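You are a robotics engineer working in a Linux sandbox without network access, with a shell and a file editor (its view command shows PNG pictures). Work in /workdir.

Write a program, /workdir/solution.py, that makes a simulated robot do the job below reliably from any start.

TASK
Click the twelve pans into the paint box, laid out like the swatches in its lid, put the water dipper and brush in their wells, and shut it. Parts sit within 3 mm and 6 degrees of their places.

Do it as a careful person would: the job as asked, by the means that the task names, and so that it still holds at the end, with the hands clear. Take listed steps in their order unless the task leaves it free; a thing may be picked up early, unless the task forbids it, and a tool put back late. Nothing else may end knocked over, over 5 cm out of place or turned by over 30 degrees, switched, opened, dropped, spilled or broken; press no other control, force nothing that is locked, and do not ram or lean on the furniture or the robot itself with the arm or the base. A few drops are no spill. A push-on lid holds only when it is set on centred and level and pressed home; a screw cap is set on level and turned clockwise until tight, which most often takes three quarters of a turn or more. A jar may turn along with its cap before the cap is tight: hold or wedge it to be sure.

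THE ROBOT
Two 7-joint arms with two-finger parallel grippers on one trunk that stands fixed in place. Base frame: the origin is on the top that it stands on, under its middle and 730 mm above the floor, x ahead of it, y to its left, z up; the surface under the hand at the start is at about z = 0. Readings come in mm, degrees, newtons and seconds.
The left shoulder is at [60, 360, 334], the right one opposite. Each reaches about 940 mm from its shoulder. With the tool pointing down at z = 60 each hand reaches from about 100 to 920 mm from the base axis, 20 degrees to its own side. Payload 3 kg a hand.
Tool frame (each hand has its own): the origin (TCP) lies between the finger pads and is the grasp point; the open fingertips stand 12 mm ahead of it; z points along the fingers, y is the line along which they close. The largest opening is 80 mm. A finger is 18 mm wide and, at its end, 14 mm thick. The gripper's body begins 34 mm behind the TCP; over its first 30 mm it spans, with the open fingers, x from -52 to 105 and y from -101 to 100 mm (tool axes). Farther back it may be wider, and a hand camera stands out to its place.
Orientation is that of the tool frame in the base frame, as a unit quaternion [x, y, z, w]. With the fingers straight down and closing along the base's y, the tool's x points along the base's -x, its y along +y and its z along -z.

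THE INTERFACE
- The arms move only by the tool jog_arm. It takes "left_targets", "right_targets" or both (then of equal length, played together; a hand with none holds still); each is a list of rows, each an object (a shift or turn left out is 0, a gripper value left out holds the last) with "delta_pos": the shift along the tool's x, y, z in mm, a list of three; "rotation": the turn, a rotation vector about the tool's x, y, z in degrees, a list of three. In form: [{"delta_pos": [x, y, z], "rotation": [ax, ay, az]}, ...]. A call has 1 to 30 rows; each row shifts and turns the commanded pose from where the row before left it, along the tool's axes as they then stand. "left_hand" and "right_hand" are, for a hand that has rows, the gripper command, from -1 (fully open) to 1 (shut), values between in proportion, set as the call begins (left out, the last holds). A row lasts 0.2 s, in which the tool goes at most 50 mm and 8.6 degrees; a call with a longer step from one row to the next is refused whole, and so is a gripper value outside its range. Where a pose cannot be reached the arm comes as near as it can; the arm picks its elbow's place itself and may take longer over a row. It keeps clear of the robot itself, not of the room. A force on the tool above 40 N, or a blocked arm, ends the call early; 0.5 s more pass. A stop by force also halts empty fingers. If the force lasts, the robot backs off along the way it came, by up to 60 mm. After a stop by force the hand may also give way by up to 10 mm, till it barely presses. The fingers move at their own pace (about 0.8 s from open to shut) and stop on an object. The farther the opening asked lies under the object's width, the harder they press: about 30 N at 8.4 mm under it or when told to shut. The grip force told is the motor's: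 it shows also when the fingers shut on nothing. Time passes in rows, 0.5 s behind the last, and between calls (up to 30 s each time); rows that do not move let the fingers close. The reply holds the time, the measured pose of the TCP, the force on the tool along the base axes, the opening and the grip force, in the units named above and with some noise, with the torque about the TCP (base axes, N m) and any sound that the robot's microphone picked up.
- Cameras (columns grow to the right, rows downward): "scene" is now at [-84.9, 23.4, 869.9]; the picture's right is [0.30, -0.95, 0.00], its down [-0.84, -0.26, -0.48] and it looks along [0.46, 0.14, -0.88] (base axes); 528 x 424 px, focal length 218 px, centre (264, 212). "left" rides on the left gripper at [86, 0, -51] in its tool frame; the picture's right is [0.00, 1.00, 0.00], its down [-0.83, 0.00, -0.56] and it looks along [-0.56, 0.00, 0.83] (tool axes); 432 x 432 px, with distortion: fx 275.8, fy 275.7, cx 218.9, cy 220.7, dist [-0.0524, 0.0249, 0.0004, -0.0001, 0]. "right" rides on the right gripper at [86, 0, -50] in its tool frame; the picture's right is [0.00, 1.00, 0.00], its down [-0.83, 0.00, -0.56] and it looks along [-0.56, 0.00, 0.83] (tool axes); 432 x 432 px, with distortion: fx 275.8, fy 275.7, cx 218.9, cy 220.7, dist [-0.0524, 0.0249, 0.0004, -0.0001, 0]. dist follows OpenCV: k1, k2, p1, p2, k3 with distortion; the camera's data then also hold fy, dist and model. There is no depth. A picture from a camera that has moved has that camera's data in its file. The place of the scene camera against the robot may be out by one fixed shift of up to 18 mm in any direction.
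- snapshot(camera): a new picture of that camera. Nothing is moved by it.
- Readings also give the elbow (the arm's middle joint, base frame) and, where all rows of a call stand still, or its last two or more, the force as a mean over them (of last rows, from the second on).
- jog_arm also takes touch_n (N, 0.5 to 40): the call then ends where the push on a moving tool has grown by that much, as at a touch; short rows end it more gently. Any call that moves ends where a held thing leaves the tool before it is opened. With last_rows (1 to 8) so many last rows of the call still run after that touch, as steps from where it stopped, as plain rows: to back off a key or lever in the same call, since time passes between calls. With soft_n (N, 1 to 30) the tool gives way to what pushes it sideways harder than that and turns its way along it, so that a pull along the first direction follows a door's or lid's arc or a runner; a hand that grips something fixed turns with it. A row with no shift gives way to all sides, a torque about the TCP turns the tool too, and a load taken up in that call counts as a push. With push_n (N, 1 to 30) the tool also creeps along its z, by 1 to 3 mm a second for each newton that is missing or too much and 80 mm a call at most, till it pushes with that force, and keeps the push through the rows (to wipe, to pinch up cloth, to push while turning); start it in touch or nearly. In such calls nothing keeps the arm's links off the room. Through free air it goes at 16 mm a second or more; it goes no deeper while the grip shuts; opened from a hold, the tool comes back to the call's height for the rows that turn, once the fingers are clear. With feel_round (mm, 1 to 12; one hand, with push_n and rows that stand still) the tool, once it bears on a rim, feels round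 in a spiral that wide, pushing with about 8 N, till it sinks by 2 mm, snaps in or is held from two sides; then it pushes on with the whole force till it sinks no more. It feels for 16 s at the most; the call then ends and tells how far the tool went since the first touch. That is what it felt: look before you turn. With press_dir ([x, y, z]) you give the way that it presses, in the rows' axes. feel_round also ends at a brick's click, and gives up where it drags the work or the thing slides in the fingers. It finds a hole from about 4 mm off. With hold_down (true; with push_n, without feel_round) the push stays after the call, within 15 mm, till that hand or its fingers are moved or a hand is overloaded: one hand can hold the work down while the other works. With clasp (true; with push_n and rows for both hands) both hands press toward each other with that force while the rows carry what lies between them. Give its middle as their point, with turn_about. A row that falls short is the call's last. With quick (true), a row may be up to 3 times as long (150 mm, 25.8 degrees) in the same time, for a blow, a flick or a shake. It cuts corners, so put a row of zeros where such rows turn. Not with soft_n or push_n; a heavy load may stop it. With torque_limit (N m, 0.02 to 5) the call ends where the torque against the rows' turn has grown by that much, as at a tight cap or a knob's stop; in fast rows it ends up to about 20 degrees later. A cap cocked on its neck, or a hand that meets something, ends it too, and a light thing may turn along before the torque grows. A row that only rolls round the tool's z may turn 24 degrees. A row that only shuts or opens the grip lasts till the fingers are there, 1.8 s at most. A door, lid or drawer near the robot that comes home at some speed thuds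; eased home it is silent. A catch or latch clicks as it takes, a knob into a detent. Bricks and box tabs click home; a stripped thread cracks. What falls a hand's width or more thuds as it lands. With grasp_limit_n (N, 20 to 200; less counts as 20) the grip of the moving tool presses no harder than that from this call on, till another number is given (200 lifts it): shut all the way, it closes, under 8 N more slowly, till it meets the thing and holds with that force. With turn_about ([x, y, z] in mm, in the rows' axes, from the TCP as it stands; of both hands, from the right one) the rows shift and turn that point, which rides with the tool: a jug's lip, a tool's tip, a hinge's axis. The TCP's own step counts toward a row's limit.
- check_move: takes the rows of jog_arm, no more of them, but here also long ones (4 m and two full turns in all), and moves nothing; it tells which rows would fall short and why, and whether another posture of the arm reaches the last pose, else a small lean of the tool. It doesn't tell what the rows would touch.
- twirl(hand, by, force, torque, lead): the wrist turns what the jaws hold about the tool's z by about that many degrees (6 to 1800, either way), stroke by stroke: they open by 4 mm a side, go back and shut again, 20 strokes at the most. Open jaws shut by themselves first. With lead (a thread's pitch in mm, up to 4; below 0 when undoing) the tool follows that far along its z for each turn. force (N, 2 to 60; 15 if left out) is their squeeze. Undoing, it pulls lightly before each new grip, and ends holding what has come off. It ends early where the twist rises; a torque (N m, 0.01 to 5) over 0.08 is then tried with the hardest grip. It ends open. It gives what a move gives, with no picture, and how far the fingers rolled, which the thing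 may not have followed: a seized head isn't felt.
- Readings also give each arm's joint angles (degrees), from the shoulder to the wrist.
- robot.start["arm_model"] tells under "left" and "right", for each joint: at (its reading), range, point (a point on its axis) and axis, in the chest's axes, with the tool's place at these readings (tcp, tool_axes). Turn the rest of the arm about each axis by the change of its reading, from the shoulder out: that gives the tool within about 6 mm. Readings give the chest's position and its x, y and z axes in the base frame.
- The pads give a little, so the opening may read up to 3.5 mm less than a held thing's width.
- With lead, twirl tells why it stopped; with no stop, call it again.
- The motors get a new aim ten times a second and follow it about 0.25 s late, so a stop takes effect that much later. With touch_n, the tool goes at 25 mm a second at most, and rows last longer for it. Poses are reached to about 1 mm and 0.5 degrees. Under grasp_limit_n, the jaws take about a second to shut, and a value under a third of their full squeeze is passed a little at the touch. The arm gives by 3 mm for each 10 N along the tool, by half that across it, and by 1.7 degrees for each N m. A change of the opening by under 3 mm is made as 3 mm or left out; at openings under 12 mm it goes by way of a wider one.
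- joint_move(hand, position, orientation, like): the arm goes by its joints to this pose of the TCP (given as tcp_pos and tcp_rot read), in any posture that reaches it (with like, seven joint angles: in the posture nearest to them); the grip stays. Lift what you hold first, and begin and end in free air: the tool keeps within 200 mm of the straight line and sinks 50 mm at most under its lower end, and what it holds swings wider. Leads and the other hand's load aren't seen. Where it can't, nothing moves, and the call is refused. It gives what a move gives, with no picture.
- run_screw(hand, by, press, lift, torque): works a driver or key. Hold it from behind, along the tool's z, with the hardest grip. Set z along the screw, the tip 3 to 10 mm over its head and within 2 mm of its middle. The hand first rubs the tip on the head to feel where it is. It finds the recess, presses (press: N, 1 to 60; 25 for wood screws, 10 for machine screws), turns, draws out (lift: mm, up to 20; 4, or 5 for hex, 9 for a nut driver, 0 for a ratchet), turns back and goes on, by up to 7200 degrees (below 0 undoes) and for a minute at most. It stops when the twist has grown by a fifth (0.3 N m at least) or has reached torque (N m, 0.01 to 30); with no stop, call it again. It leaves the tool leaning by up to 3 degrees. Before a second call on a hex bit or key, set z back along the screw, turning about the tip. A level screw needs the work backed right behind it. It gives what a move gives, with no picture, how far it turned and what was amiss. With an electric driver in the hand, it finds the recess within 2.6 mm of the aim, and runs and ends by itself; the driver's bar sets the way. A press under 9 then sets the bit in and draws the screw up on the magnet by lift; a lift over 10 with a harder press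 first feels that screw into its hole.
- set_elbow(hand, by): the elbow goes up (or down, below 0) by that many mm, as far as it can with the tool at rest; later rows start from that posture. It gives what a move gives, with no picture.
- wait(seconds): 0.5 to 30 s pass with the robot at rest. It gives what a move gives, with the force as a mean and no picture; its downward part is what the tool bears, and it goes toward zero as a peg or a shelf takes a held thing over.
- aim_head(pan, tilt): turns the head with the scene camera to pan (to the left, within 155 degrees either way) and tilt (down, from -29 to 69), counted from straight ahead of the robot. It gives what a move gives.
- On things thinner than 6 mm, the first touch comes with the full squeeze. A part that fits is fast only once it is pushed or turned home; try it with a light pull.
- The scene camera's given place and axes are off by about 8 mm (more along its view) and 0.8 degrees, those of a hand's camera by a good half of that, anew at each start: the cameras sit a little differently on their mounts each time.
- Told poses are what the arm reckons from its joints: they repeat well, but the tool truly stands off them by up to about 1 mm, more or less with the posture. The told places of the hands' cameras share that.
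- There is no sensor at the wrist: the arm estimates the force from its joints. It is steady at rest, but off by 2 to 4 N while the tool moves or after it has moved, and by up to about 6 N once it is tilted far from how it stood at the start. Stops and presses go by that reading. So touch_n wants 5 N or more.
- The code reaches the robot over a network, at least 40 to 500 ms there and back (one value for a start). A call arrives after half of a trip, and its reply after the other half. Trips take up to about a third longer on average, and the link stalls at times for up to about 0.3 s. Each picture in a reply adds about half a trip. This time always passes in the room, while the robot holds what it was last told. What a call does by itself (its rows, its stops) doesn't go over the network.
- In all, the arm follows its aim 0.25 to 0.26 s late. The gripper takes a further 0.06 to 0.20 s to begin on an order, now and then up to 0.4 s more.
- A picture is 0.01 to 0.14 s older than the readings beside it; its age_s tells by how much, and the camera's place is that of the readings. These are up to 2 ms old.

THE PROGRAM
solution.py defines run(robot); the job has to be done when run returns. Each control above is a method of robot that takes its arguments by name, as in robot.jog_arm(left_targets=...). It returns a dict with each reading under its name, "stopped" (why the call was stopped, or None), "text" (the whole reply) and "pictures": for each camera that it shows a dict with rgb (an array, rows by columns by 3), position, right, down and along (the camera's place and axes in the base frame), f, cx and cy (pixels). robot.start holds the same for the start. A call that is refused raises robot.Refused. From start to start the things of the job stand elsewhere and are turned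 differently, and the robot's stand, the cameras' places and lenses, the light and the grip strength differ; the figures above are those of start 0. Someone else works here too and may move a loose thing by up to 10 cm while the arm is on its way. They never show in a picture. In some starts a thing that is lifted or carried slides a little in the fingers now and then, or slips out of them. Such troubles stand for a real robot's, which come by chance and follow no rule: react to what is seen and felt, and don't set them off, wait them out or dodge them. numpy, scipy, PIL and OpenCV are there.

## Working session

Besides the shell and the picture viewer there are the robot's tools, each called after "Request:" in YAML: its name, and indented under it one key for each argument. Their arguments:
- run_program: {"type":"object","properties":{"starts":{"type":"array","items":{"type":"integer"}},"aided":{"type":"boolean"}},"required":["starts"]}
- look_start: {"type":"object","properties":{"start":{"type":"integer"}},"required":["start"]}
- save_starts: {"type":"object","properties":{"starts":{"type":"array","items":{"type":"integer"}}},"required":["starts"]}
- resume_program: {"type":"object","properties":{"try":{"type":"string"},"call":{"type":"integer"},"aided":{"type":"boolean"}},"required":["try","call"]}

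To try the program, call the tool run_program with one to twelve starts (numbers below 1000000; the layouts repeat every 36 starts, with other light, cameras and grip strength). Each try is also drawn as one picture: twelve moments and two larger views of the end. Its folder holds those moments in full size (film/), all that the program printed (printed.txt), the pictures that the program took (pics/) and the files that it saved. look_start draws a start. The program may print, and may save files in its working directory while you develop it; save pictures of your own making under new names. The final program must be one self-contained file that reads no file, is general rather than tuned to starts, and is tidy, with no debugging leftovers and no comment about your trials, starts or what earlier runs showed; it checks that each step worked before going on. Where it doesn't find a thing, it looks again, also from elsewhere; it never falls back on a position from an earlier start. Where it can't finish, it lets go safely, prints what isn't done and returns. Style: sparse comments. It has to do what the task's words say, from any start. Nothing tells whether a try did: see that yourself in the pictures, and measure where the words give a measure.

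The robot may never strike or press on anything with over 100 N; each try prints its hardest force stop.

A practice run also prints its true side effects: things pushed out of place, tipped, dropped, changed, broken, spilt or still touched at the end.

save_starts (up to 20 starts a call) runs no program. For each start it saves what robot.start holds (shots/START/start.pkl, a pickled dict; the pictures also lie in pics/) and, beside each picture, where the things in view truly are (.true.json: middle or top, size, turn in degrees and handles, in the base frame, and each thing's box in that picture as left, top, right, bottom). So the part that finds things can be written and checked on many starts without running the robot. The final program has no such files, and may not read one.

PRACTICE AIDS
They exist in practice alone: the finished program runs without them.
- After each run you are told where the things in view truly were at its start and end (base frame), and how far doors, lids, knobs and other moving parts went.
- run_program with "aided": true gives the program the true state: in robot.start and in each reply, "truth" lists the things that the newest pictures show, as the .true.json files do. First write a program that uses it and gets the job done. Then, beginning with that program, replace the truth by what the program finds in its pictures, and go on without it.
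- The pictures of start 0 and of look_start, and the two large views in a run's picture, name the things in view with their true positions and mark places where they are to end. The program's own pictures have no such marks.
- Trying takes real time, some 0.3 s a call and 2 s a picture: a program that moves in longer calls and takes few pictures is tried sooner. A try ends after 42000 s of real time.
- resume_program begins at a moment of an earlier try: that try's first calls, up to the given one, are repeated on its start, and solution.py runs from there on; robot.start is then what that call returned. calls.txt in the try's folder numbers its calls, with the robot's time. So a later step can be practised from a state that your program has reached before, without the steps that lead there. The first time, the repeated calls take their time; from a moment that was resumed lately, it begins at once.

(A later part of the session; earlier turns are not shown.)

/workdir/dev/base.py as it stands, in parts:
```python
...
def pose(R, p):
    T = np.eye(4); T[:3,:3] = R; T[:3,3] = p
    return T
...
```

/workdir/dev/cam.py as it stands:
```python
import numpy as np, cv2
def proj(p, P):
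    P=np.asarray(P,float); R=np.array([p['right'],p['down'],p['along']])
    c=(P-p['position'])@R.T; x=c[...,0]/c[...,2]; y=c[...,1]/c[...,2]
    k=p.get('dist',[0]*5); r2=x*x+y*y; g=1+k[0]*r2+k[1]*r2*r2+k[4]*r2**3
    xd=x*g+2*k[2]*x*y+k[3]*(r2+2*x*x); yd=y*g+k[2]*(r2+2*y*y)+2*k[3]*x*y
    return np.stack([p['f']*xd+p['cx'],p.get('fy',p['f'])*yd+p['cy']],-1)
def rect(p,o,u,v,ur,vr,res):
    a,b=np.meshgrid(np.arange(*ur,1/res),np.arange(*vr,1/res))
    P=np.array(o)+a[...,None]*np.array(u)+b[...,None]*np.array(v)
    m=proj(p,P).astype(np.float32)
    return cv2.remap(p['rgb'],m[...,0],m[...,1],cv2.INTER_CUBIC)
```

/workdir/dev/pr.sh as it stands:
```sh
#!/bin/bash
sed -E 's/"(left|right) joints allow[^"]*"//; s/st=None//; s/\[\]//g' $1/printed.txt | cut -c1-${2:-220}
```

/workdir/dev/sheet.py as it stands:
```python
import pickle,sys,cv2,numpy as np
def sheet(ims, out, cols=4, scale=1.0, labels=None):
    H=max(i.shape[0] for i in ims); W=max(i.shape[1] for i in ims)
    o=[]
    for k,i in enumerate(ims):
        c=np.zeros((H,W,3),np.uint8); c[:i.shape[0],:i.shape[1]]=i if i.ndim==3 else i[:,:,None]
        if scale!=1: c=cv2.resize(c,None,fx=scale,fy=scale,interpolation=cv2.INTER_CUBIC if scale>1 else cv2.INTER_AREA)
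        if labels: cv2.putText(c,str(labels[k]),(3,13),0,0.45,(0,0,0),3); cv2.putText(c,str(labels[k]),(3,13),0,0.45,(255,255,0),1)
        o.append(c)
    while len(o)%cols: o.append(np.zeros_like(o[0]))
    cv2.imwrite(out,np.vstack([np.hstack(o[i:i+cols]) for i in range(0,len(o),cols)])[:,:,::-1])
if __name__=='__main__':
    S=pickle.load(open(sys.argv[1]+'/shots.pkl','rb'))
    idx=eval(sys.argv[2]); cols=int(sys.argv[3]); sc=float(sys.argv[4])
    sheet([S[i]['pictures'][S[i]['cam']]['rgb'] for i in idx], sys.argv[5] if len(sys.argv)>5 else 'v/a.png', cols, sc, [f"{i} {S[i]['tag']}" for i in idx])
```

```bash
cd /workdir; dev/pr.sh runs/008_start1 170 | sed -E 's/err \[[^]]*\] [0-9.]+//; s/None, //g' | tail -n +5 | head -66; python3 dev/sheet.py runs/008_start1 "[2,5,11,13,15,16,17,18,19,20,24,26]" 4 0.9 v/a.png
```

```text
t12.4 left [214.2, -90.1, 129.6]  F[-0.7, -0.4, -0.4] o33.1 g27.2   
[('paint box', [450.0, 100.0, 15.0], -180.0, 0, [8.0, 22.0]), ('water dipper', [215.0, -90.0, 119.0], -175.0, 0, [110.0, 127.0])]
t15.8 left [376.7, 77.5, 45.1]  F[-0.8, -0.5, 0.7] o33.1 g27.8   
[('paint box', [450.0, 100.0, 15.0], -180.0, 0, [8.0, 22.0]), ('water dipper', [377.0, 78.0, 34.0], -175.0, 0, [25.0, 42.0])]
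   {'touch_n': 5} t18.7 left [376.8, 77.8, 36.6]  F[-0.6, -0.7, 1.3] o33.1 g26.8 st=stopped in row 12 (left hand): the force on the tool changed by as much as was asked; 
[('paint box', [450.0, 100.0, 15.0], -180.0, 0, [8.0, 22.0]), ('water dipper', [377.0, 78.0, 26.0], -175.0, 0, [17.0, 34.0])]
   {} t19.6 left [376.9, 77.8, 36.6]  F[-2.3, 0.7, 6.7] o33.1 g26.9   
   {} t20.3 left [377.0, 77.7, 36.5]  F[-3.1, 1.3, 12.3] o33.1 g27.2   
   {} t21.0 left [377.1, 77.6, 36.1]  F[-4.3, 3.5, 17.2] o33.1 g26.9   
   {} t21.8 left [377.2, 77.5, 35.1]  F[-1.8, 4.0, 17.6] o33.1 g26.9   
[('paint box', [450.0, 100.0, 15.0], -180.0, 0, [8.0, 22.0]), ('water dipper', [378.0, 78.0, 26.0], -175.0, 0, [17.0, 34.0])]
   {} t22.6 left [376.2, 77.3, 36.1]  F[-0.9, -0.7, 0.7] o33.1 g26.8   
   {'left_hand': 0.025000000000000022} t23.8 left [376.2, 77.4, 36.9]  F[-1.1, -0.8, 0.8] o39.1 g0.1   
t24.7 left [377.4, 78.6, 74.5]  F[-0.6, -0.5, 0.1] o39.1 g0.1   
[('paint box', [450.0, 100.0, 15.0], -180.0, 0, [8.0, 22.0]), ('water dipper', [377.0, 77.0, 26.0], -175.0, 0, [17.0, 34.0])]
===== watercolor brush
t30.4 left [706.5, -65.5, 24.2]  F[-0.4, -0.1, 0.4] o27.0 g0.0   
   {'left_hand': 1} t31.9 left [706.5, -65.4, 24.0]  F[-0.4, -0.2, 0.3] o11.8 g27.3   
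t33.2 left [705.5, -65.7, 130.1]  F[-0.4, -0.9, 0.0] o11.8 g26.9   
[('paint box', [450.0, 100.0, 15.0], -180.0, 0, [8.0, 22.0]), ('watercolor brush', [706.0, -66.0, 120.0], -63.0, 0, [114.0, 126.0])]
t38.4 left [450.1, 149.4, 40.4]  F[-0.9, -0.6, -1.1] o11.8 g26.8   
[('paint box', [450.0, 100.0, 15.0], -180.0, 0, [8.0, 22.0]), ('watercolor brush', [450.0, 150.0, 31.0], -180.0, 1, [25.0, 37.0])]
   {'touch_n': 5} t40.8 left [450.4, 148.4, 34.6]  F[-1.0, -1.1, -0.1] o11.8 g26.6 st=stopped in row 9 (left hand): the force on the tool changed by as much as was asked;
[('paint box', [450.0, 100.0, 15.0], -180.0, 0, [8.0, 22.0]), ('watercolor brush', [450.0, 149.0, 25.0], -180.0, 0, [19.0, 31.0])]
   {} t41.6 left [450.5, 148.4, 34.5]  F[-2.1, -0.2, 5.3] o11.8 g26.9   
   {} t42.4 left [450.5, 148.4, 34.5]  F[-3.4, -1.3, 11.3] o11.8 g26.9   
   {} t43.1 left [450.5, 148.4, 34.5]  F[-5.0, -0.2, 17.4] o11.8 g27.1   
   {} t43.9 left [450.5, 148.4, 34.5]  F[-6.4, 0.8, 23.9] o11.8 g26.8   
[('paint box', [450.0, 100.0, 15.0], -180.0, 0, [8.0, 22.0]), ('watercolor brush', [450.0, 149.0, 24.0], 180.0, 0, [19.0, 30.0])]
   {} t44.7 left [450.4, 149.4, 34.7]  F[-1.1, -0.9, 0.6] o11.8 g27.8   
   {'left_hand': 0.55} t45.9 left [450.4, 149.5, 34.7]  F[-0.8, -0.5, -0.2] o17.9 g0.0   
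t47.0 left [449.7, 148.7, 74.4]  F[-1.1, -1.0, -0.9] o17.9 g0.1   
[('paint box', [450.0, 100.0, 15.0], -180.0, 0, [8.0, 22.0]), ('watercolor brush', [450.0, 149.0, 23.0], -180.0, 0, [17.0, 28.0])]
   {'left_hand': 1} t48.4 left [449.7, 148.6, 74.3]  F[-1.1, -1.0, -0.7] o0.0 g21.3   
t51.8 left [450.2, 148.7, 40.8]  F[-1.3, 0.3, 0.7] o0.0 g20.9 st=stopped in row 14 (left hand): the force on the tool changed by as much as was as
   {} t52.5 left [450.2, 148.6, 40.7]  F[-2.4, 1.3, 6.4] o0.0 g20.7   
   {} t53.3 left [450.2, 148.6, 40.7]  F[-4.2, 2.1, 13.3] o0.0 g20.8   
   {} t54.0 left [450.2, 148.6, 40.7]  F[-5.3, 3.1, 18.9] o0.0 g21.4   
   {} t54.8 left [450.2, 148.6, 40.6]  F[-7.0, 4.1, 25.6] o0.0 g21.1   
   {} t55.5 left [450.2, 148.6, 40.6]  F[-8.1, 4.9, 31.5] o0.0 g21.4   
[('paint box', [450.0, 100.0, 15.0], -180.0, 0, [8.0, 22.0]), ('watercolor brush', [450.0, 149.0, 23.0], -180.0, 0, [17.0, 28.0])]
t58.3 left [319.9, 50.3, 200.5]  F[-1.0, -0.5, -0.6] o0.0 g20.4   
t61.1 left [299.9, -38.9, 122.4]  F[-1.5, -1.5, 1.0] o0.0 g21.1   
t62.3 left [299.7, -87.8, 46.5]  F[-1.0, -1.5, 1.0] o0.0 g21.2   
[18.6, 50.0, 56.1, 133.2, -111.8, 86.2, -29.4]
t64.2 left [357.3, -89.0, 47.2]  F[-3.5, -2.4, -0.1] o0.0 g20.7   
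t65.2 left [358.7, -83.0, 63.2]  F[-2.2, -0.8, -1.3] o0.0 g21.3   
[('paint box', [451.0, 100.0, 15.0], -179.0, 0, [8.0, 22.0]), ('paint box lid', [453.0, -31.0, 56.0], 140.7, None)]
t66.4 left [357.5, -74.7, 83.0]  F[-2.1, -0.9, 0.1] o0.0 g21.2   
t67.6 left [358.1, -63.0, 100.1]  F[-1.1, -1.6, 0.8] o0.0 g21.3   
[('paint box', [452.0, 99.0, 15.0], -178.0, 0, [8.0, 22.0]), ('paint box lid', [455.0, -17.0, 75.0], 121.3, None)]
t68.8 left [358.7, -46.6, 115.6]  F[-1.9, -1.8, 1.0] o0.0 g21.2   
t69.9 left [357.0, -30.6, 127.4]  F[-1.9, -1.8, -0.1] o0.0 g21.1   
[('paint box', [452.0, 98.0, 15.0], -178.0, 0, [8.0, 22.0]), ('paint box lid', [455.0, 3.0, 87.0], 102.0, None)]
t71.2 left [358.8, -10.2, 136.3]  F[-1.6, -1.6, -0.1] o0.0 g21.1   
t72.4 left [357.9, 9.6, 142.6]  F[-1.4, -1.9, 0.1] o0.0 g21.5   
[('paint box', [452.0, 98.0, 15.0], -178.0, 0, [8.0, 22.0]), ('paint box lid', [455.0, 26.0, 93.0], 82.7, None)]
t73.6 left [357.8, 31.3, 144.8]  F[-2.0, -1.2, -0.3] o0.0 g21.6   
t74.8 left [358.0, 52.6, 142.1]  F[-0.8, -1.2, 0.4] o0.0 g20.6   
[('paint box', [452.0, 98.0, 15.0], -178.0, 0, [8.0, 22.0]), ('paint box lid', [453.0, 61.0, 85.0], 53.4, None)]
t76.2 left [358.9, 72.9, 136.6]  F[-0.9, -0.9, 0.2] o0.0 g21.0   [, 'heard: click']
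t77.3 left [357.3, 92.2, 128.6]  F[0.0, -2.0, 0.6] o0.0 g21.3   
[('paint box', [452.0, 98.0, 15.0], -178.0, 0, [8.0, 22.0]), ('paint box lid', [452.0, 99.0, 35.0], -0.0, None)]
t78.5 left [358.4, 110.1, 115.5]  F[-0.8, -1.7, 0.3] o0.0 g20.9   
t79.7 left [357.2, 124.0, 100.6]  F[-0.7, -1.2, 0.9] o0.0 g21.3   
[('paint box', [452.0, 98.0, 15.0], -178.0, 0, [8.0, 22.0]), ('paint box lid', [452.0, 99.0, 35.0], -0.0, None)]
```

View /workdir/v/a.png

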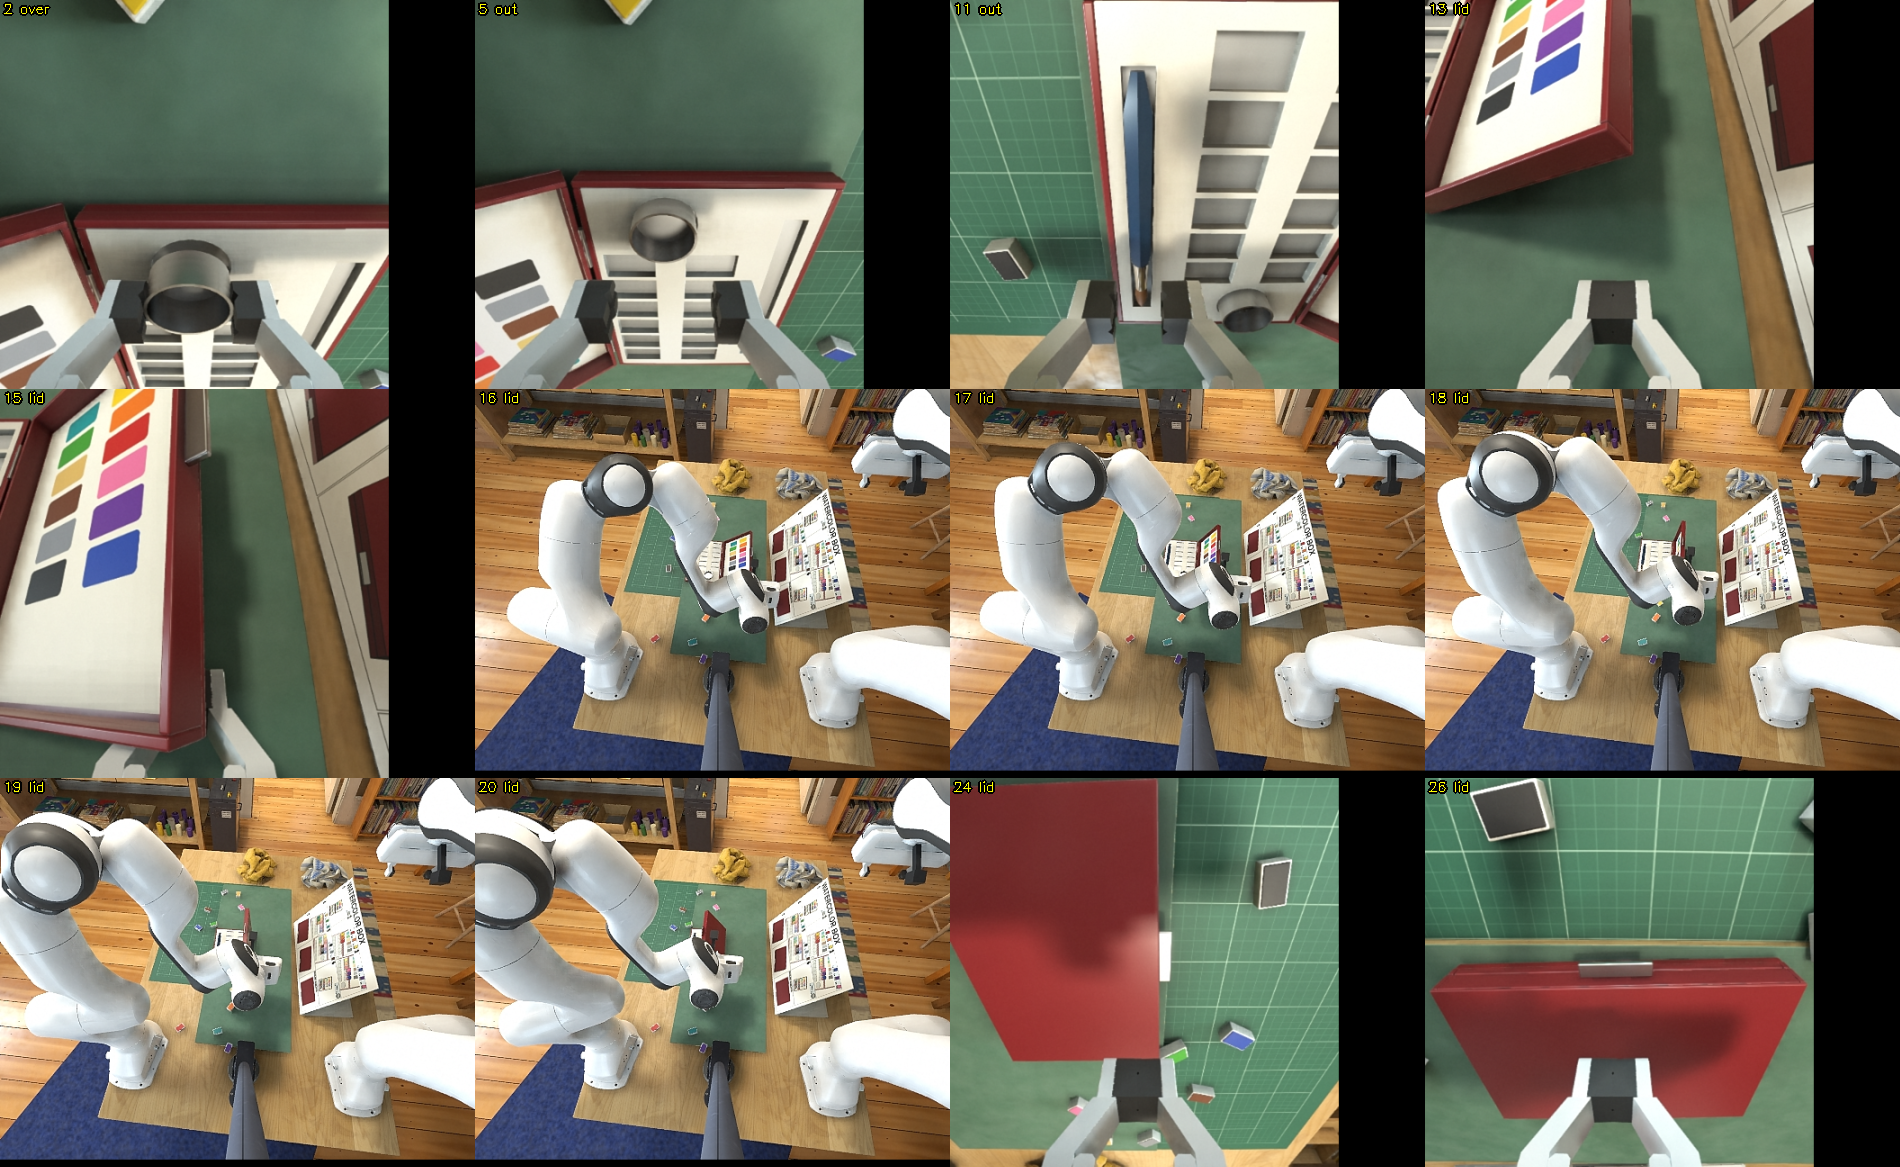

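```bash
cd /workdir; ls -la --time-style=full-iso runs/ | cut -c30-; python3 - <<'E'
import sys; sys.path.insert(0,'dev')
from cam import *; from base import *; from sheet import sheet
S=pickle.load(open('runs/006_start1/shots.pkl','rb'))
def exp(v): return pose(Rot.from_rotvec(v[3:],degrees=True).as_matrix(),v[:3])
X=exp([2.61,0.96,0.74,0.13,0.04,-0.17])
def camof(p,X):
    T=pose(np.array([p['right'],p['down'],p['along']]).T,p['position'])@X
    return {**p,'position':T[:3,3],'right':T[:3,0],'down':T[:3,1],'along':T[:3,2]}
import itertools
def box(im,p,lo,hi,T=np.eye(4),s=2):
    C=np.array(list(itertools.product(*zip(lo,hi))),float)@T[:3,:3].T+T[:3,3]
    for i in range(8):
        for b in (1,2,4):
            if not i&b:
                u=proj(p,np.linspace(C[i],C[i|b],10)); cv2.polylines(im,[((u+.5)*s).astype(np.int32)],False,(255,255,0),1)
ims=[]
for i in (6,7):
    p=camof(S[i]['pictures']['left'],X); im=cv2.resize(p['rgb'],None,fx=2,fy=2)
    box(im,p,(-46,-46,0),(46,46,40)); box(im,p,(-65,-20,92),(60,20,106)); box(im,p,(-14,-14,100),(14,14,230))
    ims.append(im)
for i in (0,3):
    p=S[i]['pictures']['right']; im=cv2.resize(p['rgb'],None,fx=2,fy=2); T=pose(Rot.from_quat(S[i]['left_tcp_rot']).as_matrix(),S[i]['left_tcp_pos'])
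    for lo,hi in [((-9,40,-7),(9,54,12)),((-10.5,40,-34),(10.5,66,-7)),((-21,-102,-110),(21,102,-34)),((-52,-18,-80),(0,18,-42)),((70,-15,-72),(105,15,-38)),((-45,-45,-200),(45,45,-100))]: box(im,p,lo,hi,T)
    ims.append(im)
sheet(ims,'v/a.png',2)
S=pickle.load(open('runs/005_start1/shots.pkl','rb'))
p=camof(S[7]['pictures']['left'],X)
from scipy.optimize import least_squares
for uv,z in (((45,152),0),((683,132),0),((11,622),265),((727,617),265)):
    print(least_squares(lambda x:proj(p,[*x,z])-np.array(uv)/1.8,[450,-250]).x,z)
E
```

```text
 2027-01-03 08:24:57.555076046 +0000 .
 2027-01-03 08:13:45.865251245 +0000 ..
 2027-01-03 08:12:58.455045716 +0000 003_start1
 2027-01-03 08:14:09.719048722 +0000 004_start1
 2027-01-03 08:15:49.511052931 +0000 005_start1
 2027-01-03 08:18:32.331059798 +0000 006_start1
 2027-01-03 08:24:00.063073621 +0000 007_start1
 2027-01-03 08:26:56.259081053 +0000 008_start1
[ 214.56046691 -196.93784593] 0
[ 643.31988382 -183.9963169 ] 0
[ 219.10264372 -350.4662323 ] 265
[ 648.11578404 -337.81979445] 265
```

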